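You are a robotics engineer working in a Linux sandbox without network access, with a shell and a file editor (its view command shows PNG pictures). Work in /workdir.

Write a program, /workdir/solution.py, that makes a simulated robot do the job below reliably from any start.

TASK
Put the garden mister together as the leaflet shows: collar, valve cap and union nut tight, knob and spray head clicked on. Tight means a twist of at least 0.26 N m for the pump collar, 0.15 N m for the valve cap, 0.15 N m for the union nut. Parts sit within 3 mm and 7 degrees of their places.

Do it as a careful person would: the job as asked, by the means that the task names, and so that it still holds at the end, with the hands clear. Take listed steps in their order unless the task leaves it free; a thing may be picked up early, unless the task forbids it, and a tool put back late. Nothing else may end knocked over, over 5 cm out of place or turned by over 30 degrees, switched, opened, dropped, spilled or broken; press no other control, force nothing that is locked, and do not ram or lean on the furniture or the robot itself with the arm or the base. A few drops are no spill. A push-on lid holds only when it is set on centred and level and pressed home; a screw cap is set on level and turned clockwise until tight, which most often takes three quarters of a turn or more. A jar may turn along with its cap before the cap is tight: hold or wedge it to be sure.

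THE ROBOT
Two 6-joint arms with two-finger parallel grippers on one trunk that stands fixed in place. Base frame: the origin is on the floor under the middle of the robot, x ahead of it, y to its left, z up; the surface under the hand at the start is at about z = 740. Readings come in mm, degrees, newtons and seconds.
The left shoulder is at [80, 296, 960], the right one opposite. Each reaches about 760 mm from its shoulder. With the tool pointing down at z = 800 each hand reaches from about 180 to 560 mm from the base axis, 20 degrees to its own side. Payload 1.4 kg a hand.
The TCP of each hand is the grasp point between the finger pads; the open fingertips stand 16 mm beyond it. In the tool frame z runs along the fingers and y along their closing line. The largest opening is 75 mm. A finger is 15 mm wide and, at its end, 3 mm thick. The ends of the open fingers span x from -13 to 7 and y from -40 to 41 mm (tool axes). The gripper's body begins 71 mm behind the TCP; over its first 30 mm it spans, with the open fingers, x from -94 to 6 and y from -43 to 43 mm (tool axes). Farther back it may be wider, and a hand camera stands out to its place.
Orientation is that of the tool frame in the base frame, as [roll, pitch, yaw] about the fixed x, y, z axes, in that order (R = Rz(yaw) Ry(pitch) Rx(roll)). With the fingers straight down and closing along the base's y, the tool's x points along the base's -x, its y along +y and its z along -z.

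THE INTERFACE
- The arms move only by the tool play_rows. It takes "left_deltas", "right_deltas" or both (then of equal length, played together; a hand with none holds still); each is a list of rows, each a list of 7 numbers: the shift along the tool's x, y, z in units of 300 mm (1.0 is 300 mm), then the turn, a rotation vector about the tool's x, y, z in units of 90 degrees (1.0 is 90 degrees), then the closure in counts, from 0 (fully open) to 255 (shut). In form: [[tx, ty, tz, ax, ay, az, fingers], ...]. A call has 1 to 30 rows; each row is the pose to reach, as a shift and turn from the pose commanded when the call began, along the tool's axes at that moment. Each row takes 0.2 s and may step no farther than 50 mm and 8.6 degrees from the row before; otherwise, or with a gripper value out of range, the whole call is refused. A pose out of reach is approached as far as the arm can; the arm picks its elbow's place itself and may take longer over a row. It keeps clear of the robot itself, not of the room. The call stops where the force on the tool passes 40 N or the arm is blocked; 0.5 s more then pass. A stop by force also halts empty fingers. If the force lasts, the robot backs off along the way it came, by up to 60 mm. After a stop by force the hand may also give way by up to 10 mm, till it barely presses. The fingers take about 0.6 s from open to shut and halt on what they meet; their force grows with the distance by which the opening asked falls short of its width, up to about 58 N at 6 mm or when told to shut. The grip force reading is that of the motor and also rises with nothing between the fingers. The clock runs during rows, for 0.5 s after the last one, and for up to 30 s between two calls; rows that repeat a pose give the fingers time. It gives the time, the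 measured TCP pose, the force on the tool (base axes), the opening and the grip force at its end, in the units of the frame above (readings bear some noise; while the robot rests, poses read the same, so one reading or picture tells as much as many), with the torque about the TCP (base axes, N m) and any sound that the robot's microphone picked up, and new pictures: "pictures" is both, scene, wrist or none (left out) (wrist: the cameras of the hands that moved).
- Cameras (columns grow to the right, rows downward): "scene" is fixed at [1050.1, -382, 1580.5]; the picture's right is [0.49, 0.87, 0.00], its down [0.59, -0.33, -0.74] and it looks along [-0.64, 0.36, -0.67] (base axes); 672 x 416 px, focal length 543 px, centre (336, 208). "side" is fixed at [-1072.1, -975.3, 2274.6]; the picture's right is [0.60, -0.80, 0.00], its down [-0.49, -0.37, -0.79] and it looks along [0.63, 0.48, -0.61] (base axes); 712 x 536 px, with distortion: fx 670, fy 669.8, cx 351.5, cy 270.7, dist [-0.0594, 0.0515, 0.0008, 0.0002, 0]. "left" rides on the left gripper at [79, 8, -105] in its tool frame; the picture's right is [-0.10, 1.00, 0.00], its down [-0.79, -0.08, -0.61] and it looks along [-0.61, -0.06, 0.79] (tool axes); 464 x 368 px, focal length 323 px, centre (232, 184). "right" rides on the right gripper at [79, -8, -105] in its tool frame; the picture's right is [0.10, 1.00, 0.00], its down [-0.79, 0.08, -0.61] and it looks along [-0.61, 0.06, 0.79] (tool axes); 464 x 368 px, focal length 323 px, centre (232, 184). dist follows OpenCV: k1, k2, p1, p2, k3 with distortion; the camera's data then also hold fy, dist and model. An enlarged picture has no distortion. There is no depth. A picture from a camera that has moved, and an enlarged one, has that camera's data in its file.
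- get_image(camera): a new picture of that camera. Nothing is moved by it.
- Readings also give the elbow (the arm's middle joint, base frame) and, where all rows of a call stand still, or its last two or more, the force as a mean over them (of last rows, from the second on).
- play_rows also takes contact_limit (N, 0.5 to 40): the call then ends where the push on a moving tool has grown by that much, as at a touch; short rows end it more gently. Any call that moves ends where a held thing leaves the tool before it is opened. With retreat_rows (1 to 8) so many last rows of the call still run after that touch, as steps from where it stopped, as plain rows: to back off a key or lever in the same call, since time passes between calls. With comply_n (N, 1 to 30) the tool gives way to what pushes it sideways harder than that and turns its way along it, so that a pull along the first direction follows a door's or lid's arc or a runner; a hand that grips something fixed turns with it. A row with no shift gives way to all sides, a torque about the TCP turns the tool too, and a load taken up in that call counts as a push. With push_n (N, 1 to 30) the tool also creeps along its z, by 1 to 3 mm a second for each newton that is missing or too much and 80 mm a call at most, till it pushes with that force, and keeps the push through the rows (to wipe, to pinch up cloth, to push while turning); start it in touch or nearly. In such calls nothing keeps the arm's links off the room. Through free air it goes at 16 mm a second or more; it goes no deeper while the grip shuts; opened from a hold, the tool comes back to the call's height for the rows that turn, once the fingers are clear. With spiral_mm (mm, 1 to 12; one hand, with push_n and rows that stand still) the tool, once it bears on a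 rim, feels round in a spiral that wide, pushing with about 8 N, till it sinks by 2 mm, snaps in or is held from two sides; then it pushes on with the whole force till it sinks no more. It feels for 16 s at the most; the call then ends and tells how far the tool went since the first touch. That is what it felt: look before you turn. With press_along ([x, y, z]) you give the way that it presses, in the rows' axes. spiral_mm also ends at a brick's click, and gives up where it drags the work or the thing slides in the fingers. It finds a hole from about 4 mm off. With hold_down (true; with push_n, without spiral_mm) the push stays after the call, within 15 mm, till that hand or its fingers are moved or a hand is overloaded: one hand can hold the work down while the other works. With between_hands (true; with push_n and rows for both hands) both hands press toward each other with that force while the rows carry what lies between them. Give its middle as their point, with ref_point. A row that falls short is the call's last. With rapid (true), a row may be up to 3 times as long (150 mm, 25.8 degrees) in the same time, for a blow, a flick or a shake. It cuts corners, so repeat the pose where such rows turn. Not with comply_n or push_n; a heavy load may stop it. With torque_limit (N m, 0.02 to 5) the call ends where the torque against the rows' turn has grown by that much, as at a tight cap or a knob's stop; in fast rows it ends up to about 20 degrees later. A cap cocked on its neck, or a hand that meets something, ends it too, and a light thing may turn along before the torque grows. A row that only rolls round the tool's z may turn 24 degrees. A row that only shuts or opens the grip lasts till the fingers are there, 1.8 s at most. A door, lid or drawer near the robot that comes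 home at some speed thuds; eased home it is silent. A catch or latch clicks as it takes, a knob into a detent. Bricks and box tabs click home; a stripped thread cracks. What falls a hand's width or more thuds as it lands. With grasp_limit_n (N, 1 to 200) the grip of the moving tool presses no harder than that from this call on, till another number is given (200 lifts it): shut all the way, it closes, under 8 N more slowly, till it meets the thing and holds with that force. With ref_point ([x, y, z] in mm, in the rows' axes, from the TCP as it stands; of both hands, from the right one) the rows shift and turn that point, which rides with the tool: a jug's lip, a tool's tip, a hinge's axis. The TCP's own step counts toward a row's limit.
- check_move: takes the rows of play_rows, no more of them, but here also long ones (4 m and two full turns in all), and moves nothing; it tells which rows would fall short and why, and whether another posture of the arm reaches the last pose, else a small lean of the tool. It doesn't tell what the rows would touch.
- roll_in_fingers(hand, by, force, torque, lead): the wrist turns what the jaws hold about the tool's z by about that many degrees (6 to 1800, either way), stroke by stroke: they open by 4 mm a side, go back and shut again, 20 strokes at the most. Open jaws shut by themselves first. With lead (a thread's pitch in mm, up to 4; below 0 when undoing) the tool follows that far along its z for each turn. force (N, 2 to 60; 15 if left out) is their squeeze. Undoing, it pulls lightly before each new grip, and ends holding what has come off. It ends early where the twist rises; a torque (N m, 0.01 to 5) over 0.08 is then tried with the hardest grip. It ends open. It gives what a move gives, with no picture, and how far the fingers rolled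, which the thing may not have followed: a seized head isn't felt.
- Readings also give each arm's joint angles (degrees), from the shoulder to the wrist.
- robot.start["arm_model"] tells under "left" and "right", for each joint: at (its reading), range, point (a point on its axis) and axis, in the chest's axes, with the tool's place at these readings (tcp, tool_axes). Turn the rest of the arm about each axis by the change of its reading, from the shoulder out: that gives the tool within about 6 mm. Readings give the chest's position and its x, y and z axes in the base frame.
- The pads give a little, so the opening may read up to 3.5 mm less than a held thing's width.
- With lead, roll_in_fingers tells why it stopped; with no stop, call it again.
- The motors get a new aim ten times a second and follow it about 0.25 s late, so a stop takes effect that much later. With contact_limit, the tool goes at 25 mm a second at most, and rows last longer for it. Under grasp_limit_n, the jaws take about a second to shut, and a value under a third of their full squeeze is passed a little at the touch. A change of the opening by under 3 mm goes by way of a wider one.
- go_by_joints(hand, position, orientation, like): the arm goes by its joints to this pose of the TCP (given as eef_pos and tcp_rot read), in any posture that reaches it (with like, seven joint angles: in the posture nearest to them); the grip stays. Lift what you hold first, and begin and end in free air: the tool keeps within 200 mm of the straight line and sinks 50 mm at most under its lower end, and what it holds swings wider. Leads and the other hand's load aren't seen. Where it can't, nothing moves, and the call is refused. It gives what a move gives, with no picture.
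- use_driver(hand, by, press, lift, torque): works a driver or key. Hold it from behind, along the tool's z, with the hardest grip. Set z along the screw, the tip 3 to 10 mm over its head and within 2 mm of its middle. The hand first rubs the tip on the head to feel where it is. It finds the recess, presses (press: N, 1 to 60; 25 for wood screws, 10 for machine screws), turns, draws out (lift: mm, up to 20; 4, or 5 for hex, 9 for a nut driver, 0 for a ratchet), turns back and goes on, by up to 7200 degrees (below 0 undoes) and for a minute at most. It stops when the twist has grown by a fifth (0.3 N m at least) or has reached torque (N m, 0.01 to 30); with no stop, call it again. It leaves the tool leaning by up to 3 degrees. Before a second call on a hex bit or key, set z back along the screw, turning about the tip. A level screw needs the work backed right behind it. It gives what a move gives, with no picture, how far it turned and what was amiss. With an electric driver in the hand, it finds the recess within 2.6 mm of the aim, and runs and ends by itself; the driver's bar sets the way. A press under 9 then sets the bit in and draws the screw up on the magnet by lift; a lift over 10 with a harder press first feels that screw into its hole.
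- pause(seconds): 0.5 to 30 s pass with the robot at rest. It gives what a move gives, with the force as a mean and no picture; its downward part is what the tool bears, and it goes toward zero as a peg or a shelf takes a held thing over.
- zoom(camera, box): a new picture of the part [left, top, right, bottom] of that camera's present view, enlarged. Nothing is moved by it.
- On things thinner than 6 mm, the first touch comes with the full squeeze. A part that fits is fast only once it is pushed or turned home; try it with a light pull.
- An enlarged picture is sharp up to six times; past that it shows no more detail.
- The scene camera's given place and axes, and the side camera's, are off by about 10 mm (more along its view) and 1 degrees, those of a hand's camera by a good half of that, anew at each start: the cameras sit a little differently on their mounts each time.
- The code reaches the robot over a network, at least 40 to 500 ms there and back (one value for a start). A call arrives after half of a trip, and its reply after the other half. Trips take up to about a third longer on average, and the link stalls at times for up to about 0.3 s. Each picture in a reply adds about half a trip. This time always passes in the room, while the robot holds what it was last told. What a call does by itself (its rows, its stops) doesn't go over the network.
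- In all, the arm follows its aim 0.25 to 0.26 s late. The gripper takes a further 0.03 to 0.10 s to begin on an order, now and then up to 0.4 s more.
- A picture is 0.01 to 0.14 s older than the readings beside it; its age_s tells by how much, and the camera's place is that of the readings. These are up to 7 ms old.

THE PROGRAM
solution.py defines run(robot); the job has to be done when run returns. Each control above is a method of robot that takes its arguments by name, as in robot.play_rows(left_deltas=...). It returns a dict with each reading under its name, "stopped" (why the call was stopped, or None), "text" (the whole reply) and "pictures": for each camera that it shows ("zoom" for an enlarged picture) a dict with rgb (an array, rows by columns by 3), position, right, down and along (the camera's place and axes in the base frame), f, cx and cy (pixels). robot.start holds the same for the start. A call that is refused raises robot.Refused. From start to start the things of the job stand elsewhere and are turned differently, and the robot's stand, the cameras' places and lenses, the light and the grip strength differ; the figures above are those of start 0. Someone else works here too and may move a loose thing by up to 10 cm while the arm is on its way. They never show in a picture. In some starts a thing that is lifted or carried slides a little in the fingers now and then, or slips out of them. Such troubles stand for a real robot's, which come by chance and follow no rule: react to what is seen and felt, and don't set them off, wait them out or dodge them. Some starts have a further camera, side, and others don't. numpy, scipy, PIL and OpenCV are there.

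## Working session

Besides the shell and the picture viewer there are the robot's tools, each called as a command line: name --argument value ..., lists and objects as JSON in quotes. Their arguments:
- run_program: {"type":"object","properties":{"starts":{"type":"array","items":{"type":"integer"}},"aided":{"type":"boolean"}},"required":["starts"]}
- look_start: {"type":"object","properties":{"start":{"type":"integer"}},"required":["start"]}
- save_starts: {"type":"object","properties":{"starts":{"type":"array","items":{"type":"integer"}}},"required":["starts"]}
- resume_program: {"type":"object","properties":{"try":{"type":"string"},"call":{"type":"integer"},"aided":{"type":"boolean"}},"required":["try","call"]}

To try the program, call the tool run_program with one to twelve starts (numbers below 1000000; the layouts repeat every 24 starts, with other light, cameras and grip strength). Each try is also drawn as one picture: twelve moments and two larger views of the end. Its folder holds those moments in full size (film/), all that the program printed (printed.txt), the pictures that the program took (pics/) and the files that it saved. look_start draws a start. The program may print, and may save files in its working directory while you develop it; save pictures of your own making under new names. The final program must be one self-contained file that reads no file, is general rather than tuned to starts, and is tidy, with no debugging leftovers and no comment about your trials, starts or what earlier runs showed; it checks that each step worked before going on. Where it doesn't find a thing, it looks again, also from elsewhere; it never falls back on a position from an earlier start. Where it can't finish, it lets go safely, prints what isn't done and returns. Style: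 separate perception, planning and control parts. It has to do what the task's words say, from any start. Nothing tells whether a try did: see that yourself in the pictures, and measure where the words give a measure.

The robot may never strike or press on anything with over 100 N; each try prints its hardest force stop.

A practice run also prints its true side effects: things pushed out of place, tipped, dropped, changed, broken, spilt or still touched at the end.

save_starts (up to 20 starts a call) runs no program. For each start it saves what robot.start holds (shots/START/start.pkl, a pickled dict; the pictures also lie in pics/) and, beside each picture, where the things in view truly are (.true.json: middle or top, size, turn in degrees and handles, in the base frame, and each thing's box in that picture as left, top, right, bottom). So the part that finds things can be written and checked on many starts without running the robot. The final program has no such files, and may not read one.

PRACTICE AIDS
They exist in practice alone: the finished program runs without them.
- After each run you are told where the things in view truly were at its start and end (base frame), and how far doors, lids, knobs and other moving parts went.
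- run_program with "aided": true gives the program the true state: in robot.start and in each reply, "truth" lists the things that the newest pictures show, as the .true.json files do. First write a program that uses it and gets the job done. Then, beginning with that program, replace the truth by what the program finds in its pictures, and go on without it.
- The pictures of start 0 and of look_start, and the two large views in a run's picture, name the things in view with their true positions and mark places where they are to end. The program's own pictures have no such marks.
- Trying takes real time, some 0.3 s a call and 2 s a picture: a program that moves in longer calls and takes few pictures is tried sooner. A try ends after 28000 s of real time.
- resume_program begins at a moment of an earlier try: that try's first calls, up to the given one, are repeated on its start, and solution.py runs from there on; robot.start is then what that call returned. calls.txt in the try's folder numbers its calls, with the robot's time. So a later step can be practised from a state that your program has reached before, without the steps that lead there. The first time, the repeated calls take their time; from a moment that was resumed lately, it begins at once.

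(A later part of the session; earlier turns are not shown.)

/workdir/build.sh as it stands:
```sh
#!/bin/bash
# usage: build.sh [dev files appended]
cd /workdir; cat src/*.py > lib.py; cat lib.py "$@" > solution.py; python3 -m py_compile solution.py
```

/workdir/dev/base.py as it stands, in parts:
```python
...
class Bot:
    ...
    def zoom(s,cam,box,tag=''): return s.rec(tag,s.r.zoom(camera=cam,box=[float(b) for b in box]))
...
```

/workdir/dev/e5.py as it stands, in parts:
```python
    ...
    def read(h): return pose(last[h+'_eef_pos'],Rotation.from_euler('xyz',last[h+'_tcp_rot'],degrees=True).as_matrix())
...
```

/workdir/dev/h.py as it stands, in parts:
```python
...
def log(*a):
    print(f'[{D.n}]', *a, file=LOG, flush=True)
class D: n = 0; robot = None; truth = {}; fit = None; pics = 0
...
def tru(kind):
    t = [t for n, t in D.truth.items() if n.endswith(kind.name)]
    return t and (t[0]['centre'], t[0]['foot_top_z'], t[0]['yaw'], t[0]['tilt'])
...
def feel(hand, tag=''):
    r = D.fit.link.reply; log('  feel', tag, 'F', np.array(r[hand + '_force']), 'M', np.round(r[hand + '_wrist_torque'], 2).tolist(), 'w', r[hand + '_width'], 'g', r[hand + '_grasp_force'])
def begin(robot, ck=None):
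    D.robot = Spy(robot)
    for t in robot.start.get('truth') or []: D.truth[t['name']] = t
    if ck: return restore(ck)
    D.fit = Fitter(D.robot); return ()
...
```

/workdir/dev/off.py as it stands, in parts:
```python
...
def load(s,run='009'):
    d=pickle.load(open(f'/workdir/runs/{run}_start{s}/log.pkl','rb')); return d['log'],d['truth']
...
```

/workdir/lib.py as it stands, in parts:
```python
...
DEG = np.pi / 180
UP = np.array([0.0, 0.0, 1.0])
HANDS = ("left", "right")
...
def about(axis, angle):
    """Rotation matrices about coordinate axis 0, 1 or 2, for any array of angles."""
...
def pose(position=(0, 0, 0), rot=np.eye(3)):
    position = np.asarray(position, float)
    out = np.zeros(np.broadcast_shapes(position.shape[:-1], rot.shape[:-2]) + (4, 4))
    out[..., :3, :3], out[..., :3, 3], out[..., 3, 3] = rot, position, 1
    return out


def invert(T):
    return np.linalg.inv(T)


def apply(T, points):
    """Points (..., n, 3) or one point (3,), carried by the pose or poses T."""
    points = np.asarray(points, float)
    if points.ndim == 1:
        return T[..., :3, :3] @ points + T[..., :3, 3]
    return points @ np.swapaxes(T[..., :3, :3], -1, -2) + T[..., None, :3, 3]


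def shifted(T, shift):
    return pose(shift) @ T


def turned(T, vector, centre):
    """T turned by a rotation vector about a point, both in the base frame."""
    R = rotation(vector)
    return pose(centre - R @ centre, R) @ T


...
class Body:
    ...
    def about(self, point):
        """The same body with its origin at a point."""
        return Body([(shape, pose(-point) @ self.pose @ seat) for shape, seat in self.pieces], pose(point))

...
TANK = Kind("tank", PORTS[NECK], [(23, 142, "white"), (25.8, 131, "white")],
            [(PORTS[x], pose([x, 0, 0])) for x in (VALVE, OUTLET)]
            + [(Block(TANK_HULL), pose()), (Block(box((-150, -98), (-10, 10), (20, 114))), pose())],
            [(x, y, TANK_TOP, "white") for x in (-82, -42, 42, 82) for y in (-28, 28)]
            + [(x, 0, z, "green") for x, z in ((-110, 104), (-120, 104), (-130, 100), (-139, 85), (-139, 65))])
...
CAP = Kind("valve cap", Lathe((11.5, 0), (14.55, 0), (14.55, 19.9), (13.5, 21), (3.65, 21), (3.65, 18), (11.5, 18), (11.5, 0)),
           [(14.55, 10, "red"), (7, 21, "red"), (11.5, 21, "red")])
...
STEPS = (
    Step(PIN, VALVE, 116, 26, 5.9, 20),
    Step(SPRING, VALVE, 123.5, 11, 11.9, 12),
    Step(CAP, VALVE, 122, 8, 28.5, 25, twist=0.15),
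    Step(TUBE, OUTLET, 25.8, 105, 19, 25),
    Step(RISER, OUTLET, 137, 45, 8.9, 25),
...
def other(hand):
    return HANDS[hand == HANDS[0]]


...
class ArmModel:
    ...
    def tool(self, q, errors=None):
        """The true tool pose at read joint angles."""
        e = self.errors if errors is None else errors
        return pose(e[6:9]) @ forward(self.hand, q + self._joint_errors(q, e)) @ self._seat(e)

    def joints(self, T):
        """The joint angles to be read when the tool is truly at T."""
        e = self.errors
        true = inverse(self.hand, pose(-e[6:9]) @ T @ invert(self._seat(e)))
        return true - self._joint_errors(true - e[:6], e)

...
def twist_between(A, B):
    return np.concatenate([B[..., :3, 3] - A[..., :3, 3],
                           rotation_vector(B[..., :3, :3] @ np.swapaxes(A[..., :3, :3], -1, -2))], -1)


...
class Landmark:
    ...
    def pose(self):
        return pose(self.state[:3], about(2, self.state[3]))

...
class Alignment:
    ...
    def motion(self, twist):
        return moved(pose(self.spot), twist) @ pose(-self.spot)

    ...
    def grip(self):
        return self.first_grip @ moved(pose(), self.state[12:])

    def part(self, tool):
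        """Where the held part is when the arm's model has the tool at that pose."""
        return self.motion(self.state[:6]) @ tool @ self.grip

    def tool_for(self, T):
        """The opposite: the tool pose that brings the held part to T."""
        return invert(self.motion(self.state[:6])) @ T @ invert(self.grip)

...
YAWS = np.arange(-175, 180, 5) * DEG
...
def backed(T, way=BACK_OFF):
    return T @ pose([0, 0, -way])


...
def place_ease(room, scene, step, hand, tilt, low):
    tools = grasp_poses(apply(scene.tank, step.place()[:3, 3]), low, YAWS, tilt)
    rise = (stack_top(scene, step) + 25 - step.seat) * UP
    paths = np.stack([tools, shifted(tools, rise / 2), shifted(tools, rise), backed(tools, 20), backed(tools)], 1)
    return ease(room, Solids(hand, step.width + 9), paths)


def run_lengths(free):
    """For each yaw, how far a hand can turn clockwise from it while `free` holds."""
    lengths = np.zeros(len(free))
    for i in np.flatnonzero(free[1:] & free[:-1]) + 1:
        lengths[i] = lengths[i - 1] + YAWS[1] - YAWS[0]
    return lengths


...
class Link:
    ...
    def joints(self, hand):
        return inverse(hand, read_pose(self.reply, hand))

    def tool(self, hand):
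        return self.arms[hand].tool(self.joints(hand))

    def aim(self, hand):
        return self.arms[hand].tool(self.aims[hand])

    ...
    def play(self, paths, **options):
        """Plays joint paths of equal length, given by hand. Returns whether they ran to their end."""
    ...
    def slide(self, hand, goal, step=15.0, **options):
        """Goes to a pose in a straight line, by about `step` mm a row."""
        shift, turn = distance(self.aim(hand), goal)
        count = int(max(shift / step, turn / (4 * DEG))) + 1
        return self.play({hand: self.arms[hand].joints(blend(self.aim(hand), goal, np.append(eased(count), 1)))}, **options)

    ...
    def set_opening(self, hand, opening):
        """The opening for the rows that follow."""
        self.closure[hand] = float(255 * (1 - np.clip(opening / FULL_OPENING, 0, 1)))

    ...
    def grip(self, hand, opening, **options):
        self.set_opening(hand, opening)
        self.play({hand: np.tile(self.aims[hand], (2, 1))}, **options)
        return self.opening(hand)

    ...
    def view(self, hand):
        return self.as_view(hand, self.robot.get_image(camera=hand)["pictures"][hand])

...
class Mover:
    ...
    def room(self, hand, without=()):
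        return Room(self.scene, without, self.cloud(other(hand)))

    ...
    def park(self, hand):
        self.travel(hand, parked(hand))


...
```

```bash
cd /workdir && cat src/l_look.py src/m_skills.py dev/h.py dev/x1.py dev/x3.py
```

```text
# ======================================================================================
# Control: moving about and looking for things
# ======================================================================================

# Stances (azimuth, reach, height, turn) from which the two hand cameras cover the table between them.
SURVEY = ((30, 200, 960, -30), (30, 260, 1000, -55), (15, 380, 960, -30), (0, 440, 1000, -30), (0, 320, 960, -55),
          (0, 380, 960, 80), (15, 440, 1000, 0))
FURTHER_VIEWS = ((-15, 440, 960, -55), (45, 320, 1000, -80), (0, 200, 1000, 30), (0, 440, 1000, 0), (-30, 330, 1000, -20),
                 (0, 210, 950, -60), (35, 330, 960, 20))


class Mover:
    """Takes the arms from place to place along planned routes."""

    def __init__(self, link, scene):
        self.link, self.scene = link, scene
        self.loads = dict.fromkeys(HANDS)

    def cloud(self, hand, joints=None):
        return arm_cloud(self.scene.arms[hand], self.link.joints(hand) if joints is None else joints, self.link.opening(hand))

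    def room(self, hand, without=()):
        return Room(self.scene, without, self.cloud(other(hand)))

    def travel(self, hand, goal):
        """Goes to joint angles; the other arm makes way if it has to."""
        if abs(goal - self.link.joints(hand)).max() < 0.7 * DEG:
            return
        load = self.loads[hand] and load_corners(*self.loads[hand])
        solids = Solids(hand, max(self.link.opening(hand), self.link.wanted_opening(hand)), load)
        if not self.loads[other(hand)] and np.any(goal != parked(hand)):
            way = np.linspace(self.link.joints(hand), goal, 8)
            if (self.room(hand).clearance(solids, way) < Room(self.scene).clearance(solids, way)).any():
                self.park(other(hand))
        if not self.link.swing({hand: plan_route(self.room(hand), solids, self.link.joints(hand), goal)}):
            raise Trouble(f"the {hand} arm was stopped on its way")

    def park(self, hand):
        self.travel(hand, parked(hand))


class Observer:
    """Looks for the parts and keeps the scene up to date."""

    def __init__(self, link, scene, mover):
        self.link, self.scene, self.mover = link, scene, mover

    def survey(self):
        link, scene, finders = self.link, self.scene, []
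        for place in SURVEY:
            if not link.swing({hand: [scene.arms[hand].joints(stance(hand, *place))] for hand in HANDS}):
                raise Trouble("an arm was stopped while looking around")
            for hand in HANDS:
                picture = link.view(hand).picture
                if place is SURVEY[0]:
                    views = [View(p, hand, None, link.given_mount[hand]) for p in (picture, link.first_pictures[hand])]
                    scene.arms[hand].mount = fit_mount(views, link.opening(hand))
                    link.set_opening(hand, 3)
                finders.append(Finder(link.as_view(hand, picture)))
        hints = [hint for finder in finders for hint in hints_in(finder, KINDS)]
        calibrate(scene, finders, hints)
        missing = self.confirm(unexplained(hints, Body([(LEAFLET, pose())], scene.leaflet)), KINDS)
        for kind in missing:
            scene.forget(kind)
        scene.solve()
        self.search(missing)
        if TUBE in scene.standing:
            scene.tube_holder = scene.standing[TUBE].pose

    def inspect(self, hand, kind, T, prior):
        """A good sighting of a part near T in an enlarged picture, or None."""
        points = kind.cloud[kind.cloud[:, 2] > TANK_TOP + 1] if kind is TANK else kind.cloud
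        view = self.link.closeup(hand, apply(T, points), 4 + 2 * np.sqrt(prior[0, 0]))
        screens = [k.body(U) for k, U in self.scene.poses().items() if k is not kind and (k is TANK or k in self.scene.fitted)]
        seen = view and sight(view, Body(self.scene.mister().pieces, T) if kind is TANK and self.scene.fitted else kind.body(T),
                              prior, [] if kind is TANK else screens)
        return seen if seen and seen.quality > 0.45 * kind.clarity and seen.share > 0.3 else None

    def confirm(self, hints, kinds):
        """Takes a close look at the likeliest hints and places the parts that bear it. Returns the other kinds."""
        scene, tries = self.scene, dict.fromkeys(kinds, 0)
        for kind, T in scene.poses().items():
            hints = hints if kind in kinds else left_open(hints, kind, T)
        while hints := [hint for hint in hints if tries.get(hint.kind, 9) < 4 and hint.score > 0.33]:
            hint = likeliest(hints, 15)
            kind, hand = hint.kind, hint.view.hand
            self.mover.travel(hand, hint.view.joints)
            seen = self.inspect(hand, kind, hint.pose, picture_prior(hint.view, kind, hint.pose, 1 * DEG))
            hints.remove(hint)
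            tries[kind] += 1
            if seen and seen.share > 0.55:
                if kind not in scene.standing or distance(scene.standing[kind].pose, hint.pose)[0] > 15:
                    scene.place(kind, hint.pose)
                scene.note(kind, seen)
                hints = left_open(hints, kind, scene.standing[kind].pose)
                del tries[kind]
        return list(tries)

    def search_from_here(self, hand, kinds):
        hints = hints_in(Finder(self.link.view(hand)), kinds)
        missing = self.confirm(unexplained(hints, Body([(LEAFLET, pose())], self.scene.leaflet)), kinds)
        self.scene.solve()
        return missing

    def search(self, kinds, near=None):
        """Looks for parts from one stance after another, first from those that face a place where they may be."""
        arms = self.scene.arms
        stances = [(hand, arms[hand].joints(stance(hand, *place))) for place in FURTHER_VIEWS + SURVEY for hand in HANDS]
        if near is not None:
            def off_view(hand, joints):
                local = apply(invert(self.scene.camera(hand, joints)), near)
                return np.linalg.norm(unit(local) - [0, -0.3, 0.95]) + np.linalg.norm(local) / 600
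            stances.sort(key=lambda s: off_view(*s))
        for hand, joints in stances:
            if kinds and not self.mover.loads[hand]:
                self.link.set_opening(hand, 3)
                self.mover.travel(hand, joints)
                kinds = self.search_from_here(hand, kinds)
        return kinds


# ======================================================================================
# Control: taking a part and fitting it
# ======================================================================================


class Fitter:
    def __init__(self, robot):
        self.scene = Scene()
        self.link = Link(robot, self.scene.arms)
        self.mover = Mover(self.link, self.scene)
        self.observer = Observer(self.link, self.scene, self.mover)

    def pick(self, step, grasp):
        """Takes a standing part. Returns the pose in which it stood."""
        link, scene, kind, hand = self.link, self.scene, step.kind, grasp.hand
        T = scene.standing[kind].pose
        T[2, 3] = scene.floor(T[:3, 3])
        link.set_opening(hand, grasp.opening)
        self.mover.travel(hand, scene.arms[hand].joints(backed(grasp_poses(T[:3, 3], grasp.low, grasp.pick_yaw, grasp.tilt))))
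        prior = spread(3.5, 0.5 * DEG, 1.2, 4 * DEG if kind.marks else 1e-3)
        seen = self.observer.inspect(hand, kind, T, prior)
        if not seen:
            raise Trouble(f"the {kind.name} is not where it was")
        scene.note(kind, seen)
        T = fuse(T, prior, [seen])[0]
        foot = apply(T, grasp.low * UP) - grasp.low * UP
        T = pose(foot, about(2, bearing(T[:3, 0])))
        tool = grasp_poses(foot, grasp.low, grasp.pick_yaw, grasp.tilt)
        link.slide(hand, backed(tool, 12))
        link.slide(hand, tool, step=6)
        link.settle(hand, tool)
        width = link.grip(hand, 0, grasp_limit_n=step.squeeze)
        if not step.width - 5 < width < step.width + 3:
            raise Trouble(f"the fingers did not close on the {kind.name}")
        grip = invert(link.tool(hand)) @ T
        grip[1, 3] -= apply(grip, grasp.low * UP)[1]
        self.mover.loads[hand] = kind, grip
        del scene.standing[kind]
        link.slide(hand, shifted(link.tool(hand), (45 if kind is TUBE else 30) * UP), step=10)
        scene.solve()
        return T

    def watch(self, helper, step, hand, tool_poses):
        """Brings the free hand's camera to where it sees the held part meet the mister."""
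        scene, (kind, grip) = self.scene, self.mover.loads[hand]
        spot = apply(scene.tank, [step.port, 0, stack_top(scene, step)])
        mouth = apply(scene.tank, scene.top_ring(step.port))
        held = kind.body(tool_poses[0] @ grip)
        foot = apply(held.pose, kind.cloud[kind.cloud[:, 2] < 12][::3])
        other_arm = np.concatenate([self.mover.cloud(hand, q) for q in scene.arms[hand].joints(np.array(tool_poses))])
        screens = [scene.mister(), held, hand_body(hand, step.width, tool_poses[0])]
        eye = (tool_poses[0] @ scene.arms[hand].mount)[:3, 3]
        joints = plan_viewpoint(Room(scene, (), other_arm), helper, spot, [mouth, foot], screens, eye)
        if joints is not None:
            self.link.set_opening(helper, 3)
            self.mover.travel(helper, joints)
        return joints is not None

    def look_at_fit(self, alignment, step, hands, label):
        link, scene, kind = self.link, self.scene, step.kind
        found = []
        for hand in hands:
            tool = link.tool(alignment.hand)
            if label == "wide":
                points = np.concatenate([apply(scene.tank, TANK.cloud[TANK.cloud[:, 2] > TANK_TOP + 1]),
                                         apply(alignment.part(tool), kind.cloud)])
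            else:
                ring = apply(scene.tank, scene.top_ring(step.port))
                points = np.concatenate([ring, ring - 16 * UP, apply(alignment.part(tool), kind.cloud[kind.cloud[:, 2] < 28])])
            view = link.closeup(hand, apply(alignment.seen_by(hand), points), 6)
            found.append(alignment.take_in(label, view, scene.mister(), tool) if view else [False, False])
        return np.array(found)

    def align(self, step, hand, rot):
        """Brings the held part to just above its place, as both cameras see it."""
        link, scene, (kind, grip) = self.link, self.scene, self.mover.loads[hand]
        top = stack_top(scene, step)

        def above(height):
            return pose(apply(scene.tank, [step.port, 0, height]), rot)

        tools = [above(height) @ invert(grip) for height in (top + 8, top + 25, step.seat)]
        self.mover.travel(hand, scene.arms[hand].joints(tools[1]))
        hands = [hand, other(hand)] if self.watch(other(hand), step, hand, tools + [backed(tools[2])]) else [hand]
        alignment = Alignment(hand, above(top)[:3, 3], kind, grip)
        if not self.look_at_fit(alignment, step, hands, "wide").any(0).all():
            raise Trouble(f"the {kind.name} and the tank do not show as expected")
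        for _ in range(3):
            goal = alignment.tool_for(above(top + 5))
            link.slide(hand, goal, step=8)
            link.settle(hand, goal)
            self.look_at_fit(alignment, step, hands, "close")
            shift, turn = distance(goal @ alignment.grip, alignment.tool_for(above(top + 5)) @ alignment.grip)
            if shift < 1.2 and turn < 1.5 * DEG:
                break
        self.mover.loads[hand] = kind, alignment.grip
        return alignment, above



# ---------------- dev harness ----------------
import pickle, sys, time, os, io, traceback
np.set_printoptions(suppress=True, linewidth=200, precision=1)
G = globals(); LOG = open('log.txt', 'w'); OV = []
def log(*a):
    print(f'[{D.n}]', *a, file=LOG, flush=True)
class D: n = 0; robot = None; truth = {}; fit = None; pics = 0
class Spy:
    def __init__(s, r): s.r = r; s.start = r.start; s.Refused = r.Refused
    def __getattr__(s, name):
        f = getattr(s.r, name)
        def g(**k):
            D.n += 1; r = f(**k)
            for t in r.get('truth') or []: D.truth[t['name']] = t
            extra = [l for l in r['text'].split('\n') if not any(l.startswith(p) for p in ('left_', 'right_', 'clock', 'chest', 'pics', 'truth'))]
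            if name == 'play_rows' and (r['stopped'] or any(w in r['text'] for w in ('reach', 'sound', 'heard', 'body'))): log('  !!', r['stopped'], ' | '.join(extra)[:300])
            return r
        return g
def _names():
    out = {id(k): ('kind', i) for i, k in enumerate(KINDS)}; out.update({id(k): ('step', i) for i, k in enumerate(STEPS)})
    out.update({id(v): ('g', n) for n, v in G.items() if isinstance(v, type) and v.__module__ == Scene.__module__}); return out
class Pk(pickle.Pickler):
    def persistent_id(s, o):
        if o is D.robot: return ('robot', 0)
        return s.names.get(id(o))
class Up(pickle.Unpickler):
    def persistent_load(s, p): return D.robot if p[0] == 'robot' else KINDS[p[1]] if p[0] == 'kind' else STEPS[p[1]] if p[0] == 'step' else G[p[1]]
def checkpoint(tag, *extra):
    b = io.BytesIO(); p = Pk(b); p.names = _names(); p.dump((D.n, D.fit, extra)); open(f'ck_{tag}.pkl', 'wb').write(b.getvalue()); log('checkpoint', tag)
def restore(path):
    D.n, D.fit, extra = Up(open(path, 'rb')).load(); return extra
def tru(kind):
    t = [t for n, t in D.truth.items() if n.endswith(kind.name)]
    return t and (t[0]['centre'], t[0]['foot_top_z'], t[0]['yaw'], t[0]['tilt'])
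def overlay(view, bodies, text):
    im = (255 * (np.clip(view.image, 0, 255) / 255.) ** 0.7).astype(np.uint8)
    for b, scr, col in bodies:
        for u in view.project(visible_outline(view, b, scr, 5)[0]): cv2.circle(im, tuple(int(x) for x in np.round(u)), 1, col, -1)
    im = np.ascontiguousarray(im[::-1, ::-1]); cv2.putText(im, text, (2, 16), 0, .55, (0, 0, 0), 3); cv2.putText(im, text, (2, 16), 0, .55, (255, 255, 0), 1)
    os.makedirs('ov', exist_ok=True); D.pics += 1; cv2.imwrite(f'ov/{D.n:04d}_{D.pics % 10}.jpg', im[..., ::-1])
def _wrap(cls, name):
    def deco(f):
        old = getattr(cls, name); setattr(cls, name, lambda *a, **k: f(old, *a, **k))
    return deco
_sight = sight; LAST = []
def sight(view, body, prior, screens=()):
    s = _sight(view, body, prior, screens); LAST.append((view, body, screens, s)); del LAST[:-4]; return s
def draw_last(n, text):
    L = LAST[-n:]
    if not L: return
    q = ' '.join(f'{s.quality:.2f}/{s.share:.1f}' if s else 'none' for *_, s in L)
    overlay(L[0][0], [(Body(b.pieces, s.pose if s else b.pose), scr, c) for (v, b, scr, s), c in zip(L, ((0, 255, 0), (255, 0, 255)))], f'{D.n} {text} {q}'); return q
@_wrap(Observer, 'inspect')
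def _(old, s, hand, kind, T, prior):
    LAST.clear(); r = old(s, hand, kind, T, prior); log('inspect', hand, kind.name, T[:3, 3], draw_last(1, kind.name), twist_between(T, r.pose)[:3] if r else 'REJECT'); return r
@_wrap(Alignment, 'take_in')
def _(old, s, label, view, mister, tool):
    r = old(s, label, view, mister, tool); k = np.tile([1, 1, 1, 1 / DEG, 1 / DEG, 1 / DEG], 3); x = s.state * k
    log(' align', label, view.hand, draw_last(2, label), x[:6], x[6:12], x[12:]); return r
def feel(hand, tag=''):
    r = D.fit.link.reply; log('  feel', tag, 'F', np.array(r[hand + '_force']), 'M', np.round(r[hand + '_wrist_torque'], 2).tolist(), 'w', r[hand + '_width'], 'g', r[hand + '_grasp_force'])
def begin(robot, ck=None):
    D.robot = Spy(robot)
    for t in robot.start.get('truth') or []: D.truth[t['name']] = t
    if ck: return restore(ck)
    D.fit = Fitter(D.robot); return ()
def guarded(f):
    def run(robot):
        try: f(robot)
        except Exception: log(traceback.format_exc()); print(traceback.format_exc()[-600:])
    return run
CK=None; FIRST=0
@guarded
def run(robot):
    begin(robot,CK); f=D.fit; link,scene=f.link,f.scene
    if not CK: f.observer.survey(); checkpoint('survey')
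    for st in STEPS[FIRST:11]:
        g=plan_grasp(scene,st); h=g.hand; log('=====',st.kind.name,h,round(g.tilt/DEG))
        T=f.pick(st,g); feel(h,'lifted')
        al,above=f.align(st,h,about(2,g.place_yaw-g.pick_yaw)@T[:3,:3]); checkpoint(st.kind.name.split()[-1]+'_al',al,g,T)
        top=stack_top(scene,st); z=top-2
        while z>st.seat-12:
            ok=link.slide(h,al.tool_for(above(z)),step=3 if z<st.seat+12 else 6,contact_limit=12); p=apply(invert(scene.tank),al.part(link.tool(h))[:3,3]); feel(h,f'{z:.0f} {p}')
            if not ok or link.reply[h+'_force'][2]>6: break
            z-=3 if z<st.seat+14 or z>top-6 else min(25,z-st.seat-11)
        link.grip(h,st.width+9); link.slide(h,backed(link.tool(h))); link.view(other(h)); log('truth',tru(st.kind),tru(TANK))
        f.mover.loads[h]=None; scene.fitted[st.kind]=st.place(tru(st.kind)[1][0]-740)
        f.observer.inspect(other(h),TANK,scene.tank,spread(3,.5*DEG))
        checkpoint(st.kind.name.split()[-1])
@guarded
def run(robot):
    al,g,T=begin(robot,'/workdir/runs/013_start2/ck_cap_al.pkl'); f=D.fit; link,scene=f.link,f.scene; link.reply=robot.start; st=STEPS[2]; h=g.hand
    link.aims={x:link.joints(x) for x in HANDS}
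    rot=about(2,g.place_yaw-g.pick_yaw)@T[:3,:3]
    def at(z,a=0): return al.tool_for(pose(apply(scene.tank,[st.port,0,z]),about(2,a)@rot))
    def where(): return str(twist_between(link.aim(h),link.tool(h))*[1,1,1,57,57,57])
    for z in (150,140,134,131,129,127,125,123,129,134,129): link.slide(h,at(z),step=3); feel(h,f'{z} '+where())
    z=129
    for k in range(14):
        for a0 in (0,-30):
            path=np.array([at(z+a/360*2,a*DEG) for a in np.r_[np.linspace(a0,a0-30,11)[1:],a0-30]])
            ok=link.play({h:scene.arms[h].joints(path)},torque_limit=.3)
            if a0 or not ok: feel(h,where())
            if not ok: break
        z-=1/3
        link.grip(h,st.width+10); link.view(other(h)); log('truth',tru(CAP),tru(TANK),where())
        if not ok: break
        link.play({h:scene.arms[h].joints(np.array([at(z,a*DEG) for a in np.r_[np.linspace(a0-30,0,10)[1:],0]]))}); log('back',where())
        link.grip(h,0,grasp_limit_n=25)
    link.slide(h,backed(link.tool(h)))
```

```bash
cd /workdir && python3 -c "
import json,glob
f=sorted(glob.glob('shots/2/pics/*scene*.true.json'))[0]
d=json.load(open(f))
for t in (d if isinstance(d,list) else d.get('things',d)): print(t)
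" | cut -c1-330; cat runs/016_start2/log.txt | tail -8; ls runs | tail -20; cat runs/013_start2/log.txt | tail -12
```

```text
{'name': 'garden mister tank', 'centre': [518.0, -31.0, 811.0], 'size': [248.0, 116.0, 142.0], 'yaw': -85.0, 'tilt': 0, 'foot_top_z': [740.0, 882.0], 'box': [278, 95, 328, 191]}
{'name': 'neck seal', 'centre': [551.0, 233.0, 748.0], 'size': [50.0, 50.0, 9.0], 'yaw': 152.0, 'tilt': 0, 'foot_top_z': [744.0, 753.0], 'box': [258, 234, 279, 254]}
{'name': 'pump barrel', 'centre': [433.0, 473.0, 790.0], 'size': [50.0, 50.0, 100.0], 'yaw': -135.0, 'tilt': 0, 'foot_top_z': [740.0, 840.0], 'box': [279, 331, 306, 364]}
{'name': 'pump plunger', 'centre': [391.0, 303.0, 811.0], 'size': [30.0, 30.0, 135.0], 'yaw': 125.0, 'tilt': 0, 'foot_top_z': [744.0, 879.0], 'box': [323, 258, 336, 289]}
{'name': 'guide bush', 'centre': [336.0, -40.0, 752.0], 'size': [39.0, 39.0, 24.0], 'yaw': -175.0, 'tilt': 0, 'foot_top_z': [740.0, 764.0], 'box': [365, 157, 380, 170]}
{'name': 'valve pin', 'centre': [358.0, -111.0, 759.0], 'size': [13.0, 13.0, 38.0], 'yaw': -105.0, 'tilt': 0, 'foot_top_z': [740.0, 778.0], 'box': [365, 134, 370, 145]}
{'name': 'valve spring', 'centre': [385.0, -36.0, 750.0], 'size': [12.0, 12.0, 20.0], 'yaw': 85.0, 'tilt': 0, 'foot_top_z': [740.0, 760.0], 'box': [351, 158, 356, 166]}
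{'name': 'dip tube', 'centre': [585.0, -270.0, 802.0], 'size': [19.0, 19.0, 117.0], 'yaw': -90.0, 'tilt': 0, 'foot_top_z': [744.0, 861.0], 'box': [292, 56, 299, 83]}
{'name': 'riser pipe', 'centre': [472.0, -188.0, 777.0], 'size': [19.0, 19.0, 74.0], 'yaw': 29.0, 'tilt': 0, 'foot_top_z': [740.0, 814.0], 'box': [328, 98, 335, 118]}
{'name': 'pump collar', 'centre': [353.0, 61.0, 755.0], 'size': [58.0, 58.0, 30.0], 'yaw': 77.0, 'tilt': 0, 'foot_top_z': [740.0, 770.0], 'box': [349, 181, 373, 207]}
{'name': 'pump knob', 'centre': [306.0, 327.0, 755.0], 'size': [40.0, 40.0, 30.0], 'yaw': 17.0, 'tilt': 0, 'foot_top_z': [740.0, 770.0], 'box': [356, 287, 374, 306]}
{'name': 'valve cap', 'centre': [679.0, -488.0, 751.0], 'size': [28.0, 28.0, 21.0], 'yaw': 5.0, 'tilt': 0, 'foot_top_z': [740.0, 761.0], 'box': [279, 28, 289, 40]}
{'name': 'union nut', 'centre': [482.0, -420.0, 757.0], 'size': [28.0, 28.0, 25.0], 'yaw': 58.0, 'tilt': 0, 'foot_top_z': [744.0, 769.0], 'box': [336, 48, 346, 61]}
{'name': 'spray head', 'centre': [537.0, -416.0, 759.0], 'size': [22.0, 47.0, 30.0], 'yaw': -157.0, 'tilt': 0, 'foot_top_z': [744.0, 774.0], 'box': [319, 44, 327, 57]}
{'name': 'parts tray', 'centre': [485.0, -340.0, 757.0], 'size': [260.0, 330.0, 34.0], 'yaw': -90.0, 'tilt': 0, 'foot_top_z': [740.0, 774.0], 'box': [273, 39, 390, 116]}
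{'name': 'parts tray', 'centre': [485.0, 290.0, 746.0], 'size': [260.0, 330.0, 13.0], 'yaw': -90.0, 'tilt': 0, 'foot_top_z': [740.0, 753.0], 'box': [206, 212, 368, 338]}
[207] truth ([522.0, -124.0, 877.0], [867.0, 888.0], 41.0, 0) ([523.0, -30.0, 811.0], [740.0, 882.0], -91.0, 0) [-0.  -0.7  2.5 -0.1 -0.2  0. ]
[208] back [ 2.   0.2  2.9  0.3 -0.5 -0.5]
[211]   feel [-0.1 -1.3  1.8 -0.3 -0.1  0.3] F [-2.5 -2.4  0.9] M [0.14, -0.06, 0.02] w 27.8 g 22.2
[213] truth ([522.0, -125.0, 877.0], [866.0, 888.0], -19.0, 0) ([524.0, -31.0, 811.0], [740.0, 882.0], -91.0, 0) [-0.2 -1.1  2.  -0.  -0.2 -0. ]
[214] back [ 1.9  1.1  3.2  0.1 -0.6 -0.5]
[217]   feel [ 0.1 -1.2  2.7 -0.1 -0.3  0.4] F [-1.6 -2.  -0.5] M [0.07, -0.06, 0.03] w 27.8 g 22.3
[219] truth ([521.0, -124.0, 877.0], [866.0, 887.0], -78.0, 0) ([524.0, -30.0, 811.0], [740.0, 882.0], -92.0, 0) [-0.  -0.5  2.7 -0.1 -0.4  0.3]
[220] back [ 1.7  1.3  3.7  0.1 -0.5 -0.3]
009_start8
009_start9
010_start0
010_start1
010_start10
010_start11
010_start2
010_start3
010_start4
010_start5
010_start6
010_start7
010_start8
010_start9
011_start0
012_start0
013_start2
014_start2
015_start2
016_start2
[244] ===== neck seal left 45
[247] inspect left neck seal [559.6 232.4 744. ] 0.44/1.0 REJECT
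[247] Traceback (most recent call last):
  File "solution.py", line 1808, in run
    try: f(robot)
         ~^^^^^^^
  File "solution.py", line 1818, in run
    T=f.pick(st,g); feel(h,'lifted')
  File "solution.py", line 1662, in pick
    raise Trouble(f"the {kind.name} is not where it was")
<run_path>.Trouble: the neck seal is not where it was
```

View /workdir/start0/pics/000_scene.png

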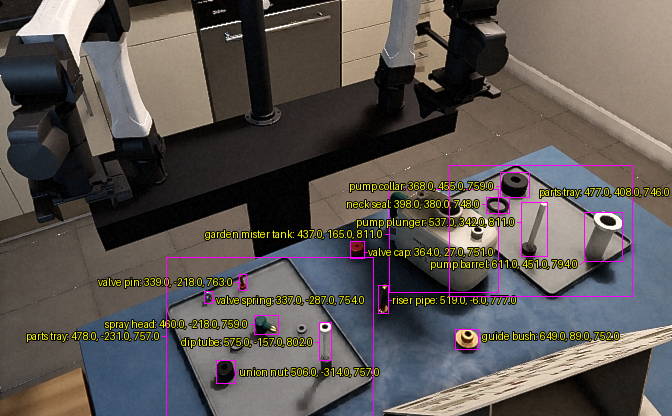

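```bash
cd /workdir && cat > dev/x3.py <<'EOF'
@guarded
def run(robot):
    al,g,T=begin(robot,'/workdir/runs/013_start2/ck_cap_al.pkl'); f=D.fit; link,scene=f.link,f.scene; link.reply=robot.start; st=STEPS[2]; h=g.hand
    link.aims={x:link.joints(x) for x in HANDS}
    rot=about(2,g.place_yaw-g.pick_yaw)@T[:3,:3]
    def at(z,a=0): return al.tool_for(pose(apply(scene.tank,[st.port,0,z]),about(2,a)@rot))
    def where(): return str(twist_between(link.aim(h),link.tool(h))*[1,1,1,57,57,57])
    for z in (140,134,131,129,127): link.slide(h,at(z),step=3); feel(h,f'{z} '+where())
    z=127; S=120; n=0
    for k in range(26):
        for a0 in np.arange(0,-S,-40):
            path=np.array([at(z+a/360*2,a*DEG) for a in np.r_[np.linspace(a0,a0-40,9)[1:],a0-40]])
            ok=link.play({h:scene.arms[h].joints(path)},torque_limit=.25)
            if a0==-80 or not ok or n: feel(h,where())
            if not ok: log(link.reply['text'][:200]); break
        z-=S/180
        link.grip(h,st.width+10); link.view(other(h)); log('truth',tru(CAP),tru(TANK)[::2])
        n+=not ok
        if n>1: break
        link.play({h:scene.arms[h].joints(np.array([at(z,a*DEG) for a in np.r_[np.linspace(a0-40,0,18)[1:],0]]))})
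        link.grip(h,0,grasp_limit_n=25)
    link.grip(h,st.width+10)
    link.slide(h,backed(link.tool(h)))
EOF
./build.sh dev/h.py dev/x3.py
```

```text
(no output)
```

resume_program --try "013_start2" --call 126 --aided true

```text
start 2: the program ran to its end; ended at 215 s after 10 calls; force stops 0; side effects: none; picture: runs/017_start2/film.png
truly, at the start (base frame, mm): garden mister tank middle [518.0, -31.0, 811.0], turned -85.0 degrees; neck seal middle [551.0, 233.0, 748.0], turned 152.0 degrees; pump barrel middle [433.0, 473.0, 790.0], turned -135.0 degrees; pump plunger middle [391.0, 303.0, 811.0], turned 125.0 degrees; guide bush middle [336.0, -40.0, 752.0], turned -175.0 degrees; valve pin middle [358.0, -111.0, 759.0], turned -105.0 degrees; valve spring middle [385.0, -36.0, 750.0], turned 85.0 degrees; dip tube middle [585.0, -270.0, 802.0], turned -90.0 degrees; riser pipe middle [472.0, -188.0, 777.0], turned 29.0 degrees; pump collar middle [353.0, 61.0, 755.0], turned 77.0 degrees; pump knob middle [306.0, 327.0, 755.0], turned 17.0 degrees; valve cap middle [679.0, -488.0, 751.0], turned 5.0 degrees; union nut middle [482.0, -420.0, 757.0], turned 58.0 degrees; spray head middle [537.0, -416.0, 759.0], turned -157.0 degrees; parts tray middle [485.0, -340.0, 757.0], turned -90.0 degrees; parts tray middle [485.0, 290.0, 746.0], turned -90.0 degrees
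truly, at the end (base frame, mm): garden mister tank middle [521.0, -31.0, 811.0], turned -86.0 degrees; neck seal middle [551.0, 233.0, 748.0], turned 152.0 degrees; pump barrel middle [433.0, 473.0, 790.0], turned -135.0 degrees; pump plunger middle [391.0, 303.0, 811.0], turned 125.0 degrees; guide bush middle [336.0, -40.0, 752.0], turned -175.0 degrees; valve pin middle [528.0, -125.0, 875.0], turned -112.0 degrees; valve spring middle [528.0, -124.0, 873.0], turned -16.0 degrees; dip tube middle [585.0, -270.0, 802.0], turned -90.0 degrees; riser pipe middle [472.0, -188.0, 777.0], turned 29.0 degrees; pump collar middle [353.0, 61.0, 755.0], turned 77.0 degrees; pump knob middle [306.0, 327.0, 755.0], turned 17.0 degrees; valve cap middle [528.0, -125.0, 881.0], turned -21.0 degrees; union nut middle [482.0, -420.0, 757.0], turned 58.0 degrees; spray head middle [537.0, -416.0, 759.0], turned -157.0 degrees; parts tray middle [485.0, -340.0, 757.0], turned -90.0 degrees; garden mister leaflet middle [805.0, -18.0, 873.0], turned -101.0 degrees
~~~~~~~^^^^^^^^^^^^^^^^^^^^^^^^^^^^^^^^^^^^^^^^^^^^^^^^^^^^^^^^^^^^^^^^^^^^^^^^^^^^^^^^^^^^^^^^^^^^^^^^^
  File "solution.py", line 1459, in play
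    self.reply = self.robot.play_rows(**rows, **options)
                 ~~~~~~~~~~~~~~~~~~~~^^^^^^^^^^^^^^^^^^^
  File "solution.py", line 1765, in g
    D.n += 1; r = f(**k)
                  ~^^^^^
           ~~~~~~~~~~~~^^
Refused: row 1 steps farther than a row can; nothing moved
```

```bash
cd /workdir && cut -c1-170 runs/017_start2/log.txt
```

```text
[127]   feel 140 [ 0.6 -0.   2.6  0.3 -0.2  0. ] F [0.7 0.3 0.2] M [-0.01, 0.03, 0.01] w 27.7 g 23.7
[128]   feel 134 [ 1.3 -0.5  3.1  0.3 -0.2 -0.1] F [ 0.1  0.1 -0.1] M [-0.01, 0.03, -0.01] w 27.7 g 23.9
[129]   feel 131 [ 0.5 -0.6  2.3  0.2 -0.1 -0.1] F [ 0.1 -0.4  0.4] M [0.02, -0.01, -0.01] w 27.7 g 23.8
[130]   feel 129 [ 0.2 -0.6  2.8  0.3 -0.2  0. ] F [ 0.  -1.1  2.1] M [0.03, 0.03, -0.01] w 27.7 g 23.3
[131]   feel 127 [ 1.5 -0.3  4.2  0.4 -0.7 -0. ] F [-1.9 -0.4  1.1] M [-0.04, -0.03, -0.01] w 27.7 g 24.1
[133]   !! None right hand out of reach, approached as far as the arm can: row 5 (row 5: the arm would meet the other arm; short by 1.0 mm and 3.0 degrees) | right joints
[133]   feel [0. 0. 0. 0. 0. 0.] F [-3.2 -1.9  1.8] M [0.03, 0.08, 0.07] w 27.7 g 23.7
[133] clock: 213.8
left_eef_pos: [498.1, 16.6, 944.4]
left_tcp_rot: [176.7, 44.2, 152.6]
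left_force: [0.6, -0.6, 0.7]
left_wrist_torque: [-0.02, 0.02, -0.02]
left_width: 2.3
left_grasp_force: 0.0
left_joint
[135] truth ([528.0, -125.0, 881.0], [870.0, 892.0], -21.0, 0) ([521.0, -31.0, 811.0], -86.0)
[136] Traceback (most recent call last):
  File "solution.py", line 1821, in run
    try: f(robot)
         ~^^^^^^^
  File "solution.py", line 1843, in run
    link.play({h:scene.arms[h].joints(np.array([at(z,a*DEG) for a in np.r_[np.linspace(a0-40,0,18)[1:],0]]))})
    ~~~~~~~~~^^^^^^^^^^^^^^^^^^^^^^^^^^^^^^^^^^^^^^^^^^^^^^^^^^^^^^^^^^^^^^^^^^^^^^^^^^^^^^^^^^^^^^^^^^^^^^^^^
  File "solution.py", line 1459, in play
    self.reply = self.robot.play_rows(**rows, **options)
                 ~~~~~~~~~~~~~~~~~~~~^^^^^^^^^^^^^^^^^^^
  File "solution.py", line 1765, in g
    D.n += 1; r = f(**k)
                  ~^^^^^
           ~~~~~~~~~~~~^^
Refused: row 1 steps farther than a row can; nothing moved
```

```bash
cd /workdir && python3 - <<'EOF'
s=open('dev/h.py').read()
s=s.replace("print(traceback.format_exc()[-600:])","print(traceback.format_exc()[-100:])")
s=s.replace("def feel(","def peek(): D.robot.zoom(camera='scene',box=[0,0,671,415])\ndef feel(")
open('dev/h.py','w').write(s)
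s=open('dev/x3.py').read()
s=s.replace("    z=127; S=120","    link.set_opening(other(h),3); f.mover.park(other(h))\n    z=127; S=120").replace("link.view(other(h))","D.robot.get_image(camera='scene')").replace("log(link.reply['text'][:200]); ","")
s=s.replace("np.linspace(a0-40,0,18)[1:]","np.linspace(a0,a0,1),np.linspace(a0,0,18)[1:]").replace("link.play({h:scene.arms[h].joints(np.array([at(z,a*DEG) for a in np.r_[np.linspace(a0,a0,1),np.linspace(a0,0,18)[1:],0]]))})","link.slide(h,at(z,a0*DEG)); link.play({h:scene.arms[h].joints(np.array([at(z,a*DEG) for a in np.r_[np.linspace(a0,0,14)[1:],0]]))})")
open('dev/x3.py','w').write(s)
EOF
./build.sh dev/h.py dev/x3.py
```

```text
(no output)
```

resume_program --try "013_start2" --call 126 --aided true

```text
start 2: the program ran to its end; ended at 239 s after 21 calls; force stops 0; side effects: none; picture: runs/018_start2/film.png
truly, at the start (base frame, mm): garden mister tank middle [518.0, -31.0, 811.0], turned -85.0 degrees; neck seal middle [551.0, 233.0, 748.0], turned 152.0 degrees; pump barrel middle [433.0, 473.0, 790.0], turned -135.0 degrees; pump plunger middle [391.0, 303.0, 811.0], turned 125.0 degrees; guide bush middle [336.0, -40.0, 752.0], turned -175.0 degrees; valve pin middle [358.0, -111.0, 759.0], turned -105.0 degrees; valve spring middle [385.0, -36.0, 750.0], turned 85.0 degrees; dip tube middle [585.0, -270.0, 802.0], turned -90.0 degrees; riser pipe middle [472.0, -188.0, 777.0], turned 29.0 degrees; pump collar middle [353.0, 61.0, 755.0], turned 77.0 degrees; pump knob middle [306.0, 327.0, 755.0], turned 17.0 degrees; valve cap middle [679.0, -488.0, 751.0], turned 5.0 degrees; union nut middle [482.0, -420.0, 757.0], turned 58.0 degrees; spray head middle [537.0, -416.0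, 759.0], turned -157.0 degrees; parts tray middle [485.0, -340.0, 757.0], turned -90.0 degrees; parts tray middle [485.0, 290.0, 746.0], turned -90.0 degrees
truly, at the end (base frame, mm): garden mister tank middle [524.0, -30.0, 811.0], turned -90.0 degrees; neck seal middle [551.0, 233.0, 748.0], turned 152.0 degrees; pump barrel middle [433.0, 473.0, 790.0], turned -135.0 degrees; pump plunger middle [391.0, 303.0, 811.0], turned 125.0 degrees; guide bush middle [336.0, -40.0, 752.0], turned -175.0 degrees; valve pin middle [524.0, -124.0, 875.0], turned -116.0 degrees; valve spring middle [524.0, -123.0, 873.0], turned -20.0 degrees; dip tube middle [585.0, -270.0, 802.0], turned -90.0 degrees; riser pipe middle [472.0, -188.0, 777.0], turned 29.0 degrees; pump collar middle [353.0, 61.0, 755.0], turned 77.0 degrees; pump knob middle [306.0, 327.0, 755.0], turned 17.0 degrees; valve cap middle [524.0, -124.0, 880.0], turned -167.0 degrees; union nut middle [482.0, -420.0, 757.0], turned 58.0 degrees; spray head middle [537.0, -416.0, 759.0], turned -157.0 degrees; parts tray middle [485.0, -340.0, 757.0], turned -90.0 degrees; garden mister leaflet middle [805.0, -18.0, 873.0], turned -101.0 degrees
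```

```bash
cd /workdir && tail -n +6 runs/018_start2/log.txt | cut -c1-140
```

```text
[135]   !! None right hand out of reach, approached as far as the arm can: row 6 (row 6: joint 4 at its end (1 is at the shoulder); short by
[135]   feel [0. 0. 0. 0. 0. 0.] F [-2.6 -2.   0. ] M [-0.14, 0.1, 0.0] w 27.7 g 24.1
[137] truth ([524.0, -127.0, 881.0], [870.0, 891.0], -65.0, 0) ([522.0, -33.0, 811.0], -89.0)
[141]   feel [ 3.2  0.2 -0.2 -0.3 -1.2 -0.1] F [-1.2 -0.8 -0.2] M [-0.15, -0.08, 0.05] w 28.4 g 20.0
[142]   feel [ 0.5 -0.5 -1.  -0.9 -0.3 -0. ] F [-1.3 -2.6  0.3] M [-0.16, 0.12, -0.03] w 28.4 g 20.3
[143]   !! None right hand out of reach, approached as far as the arm can: row 6 (row 6: joint 4 at its end (1 is at the shoulder); short by
[143]   feel [0. 0. 0. 0. 0. 0.] F [-1.7 -1.6 -0.2] M [-0.13, 0.2, 0.0] w 28.4 g 20.3
[145] truth ([524.0, -124.0, 880.0], [869.0, 891.0], -167.0, 0) ([524.0, -30.0, 811.0], -90.0)
[147]   !! None right hand out of reach, approached as far as the arm can: row 2 (row 2: joint 4 at its end (1 is at the shoulder); short by
```

```bash
cd /workdir && cat > dev/x3.py <<'EOF'
def arc(f,h,tool_at,z,a0,a1,step=5,**k):
    n=int(abs(a1-a0)/(step*DEG))+1; a=a0+(a1-a0)*np.append(np.arange(1,n+1)/n,1)
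    return f.link.play({h:f.scene.arms[h].joints(np.array([tool_at(z+(x-a0)/np.pi*(a1<a0),x) for x in a]))},**k)
def screw_test(f,st,al,g,z,hold=None,limit=.25,N=26):
    link,scene=f.link,f.scene; h=g.hand
    link.set_opening(other(h),3); load=f.mover.loads[h]; f.mover.park(other(h))
    free=np.isfinite(place_ease(f.mover.room(h),scene,st,h,g.tilt,g.low)); runs=run_lengths(free)
    i=int(np.argmin(abs(YAWS-g.place_yaw)))
    while i+1<len(YAWS) and free[i+1]: i+=1
    hi=YAWS[i]-5*DEG; lo=max(YAWS[i]-runs[i]+5*DEG,hi-150*DEG); log('stroke',hi/DEG,lo/DEG,g.place_yaw/DEG)
    T0=link.aim(h); c=al.part(T0)[:3,3]; c=(invert(al.motion(al.state[:6]))@al.part(T0))[:3,3]
    def at(dz,a): return shifted(turned(T0,(a-g.place_yaw)*UP,c),(dz-z)*UP)
    def where(): return str((twist_between(link.aim(h),link.tool(h))*[1,1,1,57,57,57])[[0,1,2,5]])
    a=g.place_yaw; zz=z; n=0
    for k in range(N):
        while a>lo+1e-6:
            b=max(lo,a-(10 if n else 50)*DEG); ok=arc(f,h,at,zz,a,b,torque_limit=limit); zz+=(b-a)/np.pi; a=b
            if not ok or a==lo or n or link.reply[h+'_wrist_torque'][2]>.1: feel(h,f'{a/DEG:.0f} '+where())
            if not ok: break
        link.grip(h,st.width+9); D.robot.get_image(camera='scene'); log('truth',tru(st.kind)[1:3],tru(TANK)[::2],round(zz,1))
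        n+=not ok
        if n>1: break
        link.slide(h,at(zz,a)); arc(f,h,at,zz,a,hi,7); a=hi
        link.grip(h,0,grasp_limit_n=25)
    link.grip(h,st.width+10)
    link.slide(h,backed(link.tool(h)))
@guarded
def run(robot):
    al,g,T=begin(robot,'/workdir/runs/013_start2/ck_cap_al.pkl'); f=D.fit; link,scene=f.link,f.scene; link.reply=robot.start; st=STEPS[2]; h=g.hand
    link.aims={x:link.joints(x) for x in HANDS}
    rot=about(2,g.place_yaw-g.pick_yaw)@T[:3,:3]
    for z in (140,131,127): link.slide(h,al.tool_for(pose(apply(scene.tank,[st.port,0,z]),rot)),step=3)
    screw_test(f,st,al,g,127)
EOF
./build.sh dev/h.py dev/x3.py
```

```text
(no output)
```

resume_program --try "013_start2" --call 126 --aided true

```text
start 2: the program ran to its end; ended at 815 s after 372 calls; force stops 0; side effects: none; picture: runs/019_start2/film.png
truly, at the start (base frame, mm): garden mister tank middle [518.0, -31.0, 811.0], turned -85.0 degrees; neck seal middle [551.0, 233.0, 748.0], turned 152.0 degrees; pump barrel middle [433.0, 473.0, 790.0], turned -135.0 degrees; pump plunger middle [391.0, 303.0, 811.0], turned 125.0 degrees; guide bush middle [336.0, -40.0, 752.0], turned -175.0 degrees; valve pin middle [358.0, -111.0, 759.0], turned -105.0 degrees; valve spring middle [385.0, -36.0, 750.0], turned 85.0 degrees; dip tube middle [585.0, -270.0, 802.0], turned -90.0 degrees; riser pipe middle [472.0, -188.0, 777.0], turned 29.0 degrees; pump collar middle [353.0, 61.0, 755.0], turned 77.0 degrees; pump knob middle [306.0, 327.0, 755.0], turned 17.0 degrees; valve cap middle [679.0, -488.0, 751.0], turned 5.0 degrees; union nut middle [482.0, -420.0, 757.0], turned 58.0 degrees; spray head middle [537.0, -416.0, 759.0], turned -157.0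 degrees; parts tray middle [485.0, -340.0, 757.0], turned -90.0 degrees; parts tray middle [485.0, 290.0, 746.0], turned -90.0 degrees
truly, at the end (base frame, mm): garden mister tank middle [623.0, -168.0, 811.0], turned 111.0 degrees; neck seal middle [551.0, 233.0, 748.0], turned 152.0 degrees; pump barrel middle [433.0, 473.0, 790.0], turned -135.0 degrees; pump plunger middle [391.0, 303.0, 811.0], turned 125.0 degrees; guide bush middle [336.0, -40.0, 752.0], turned -175.0 degrees; valve pin middle [590.0, -80.0, 875.0], turned 83.0 degrees; valve spring middle [591.0, -80.0, 873.0], turned -173.0 degrees; dip tube middle [584.0, -316.0, 802.0], turned -97.0 degrees; riser pipe middle [472.0, -188.0, 777.0], turned 29.0 degrees; pump collar middle [353.0, 61.0, 755.0], turned 77.0 degrees; pump knob middle [306.0, 327.0, 755.0], turned 17.0 degrees; valve cap middle [590.0, -80.0, 876.0], turned -47.0 degrees; union nut middle [463.0, -452.0, 757.0], turned 51.0 degrees; spray head middle [518.0, -456.0, 759.0], turned -164.0 degrees; parts tray middle [476.0, -373.0, 757.0], turned -97.0 degrees; garden mister leaflet middle [831.0, -25.0, 873.0], turned -96.0 degrees
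```

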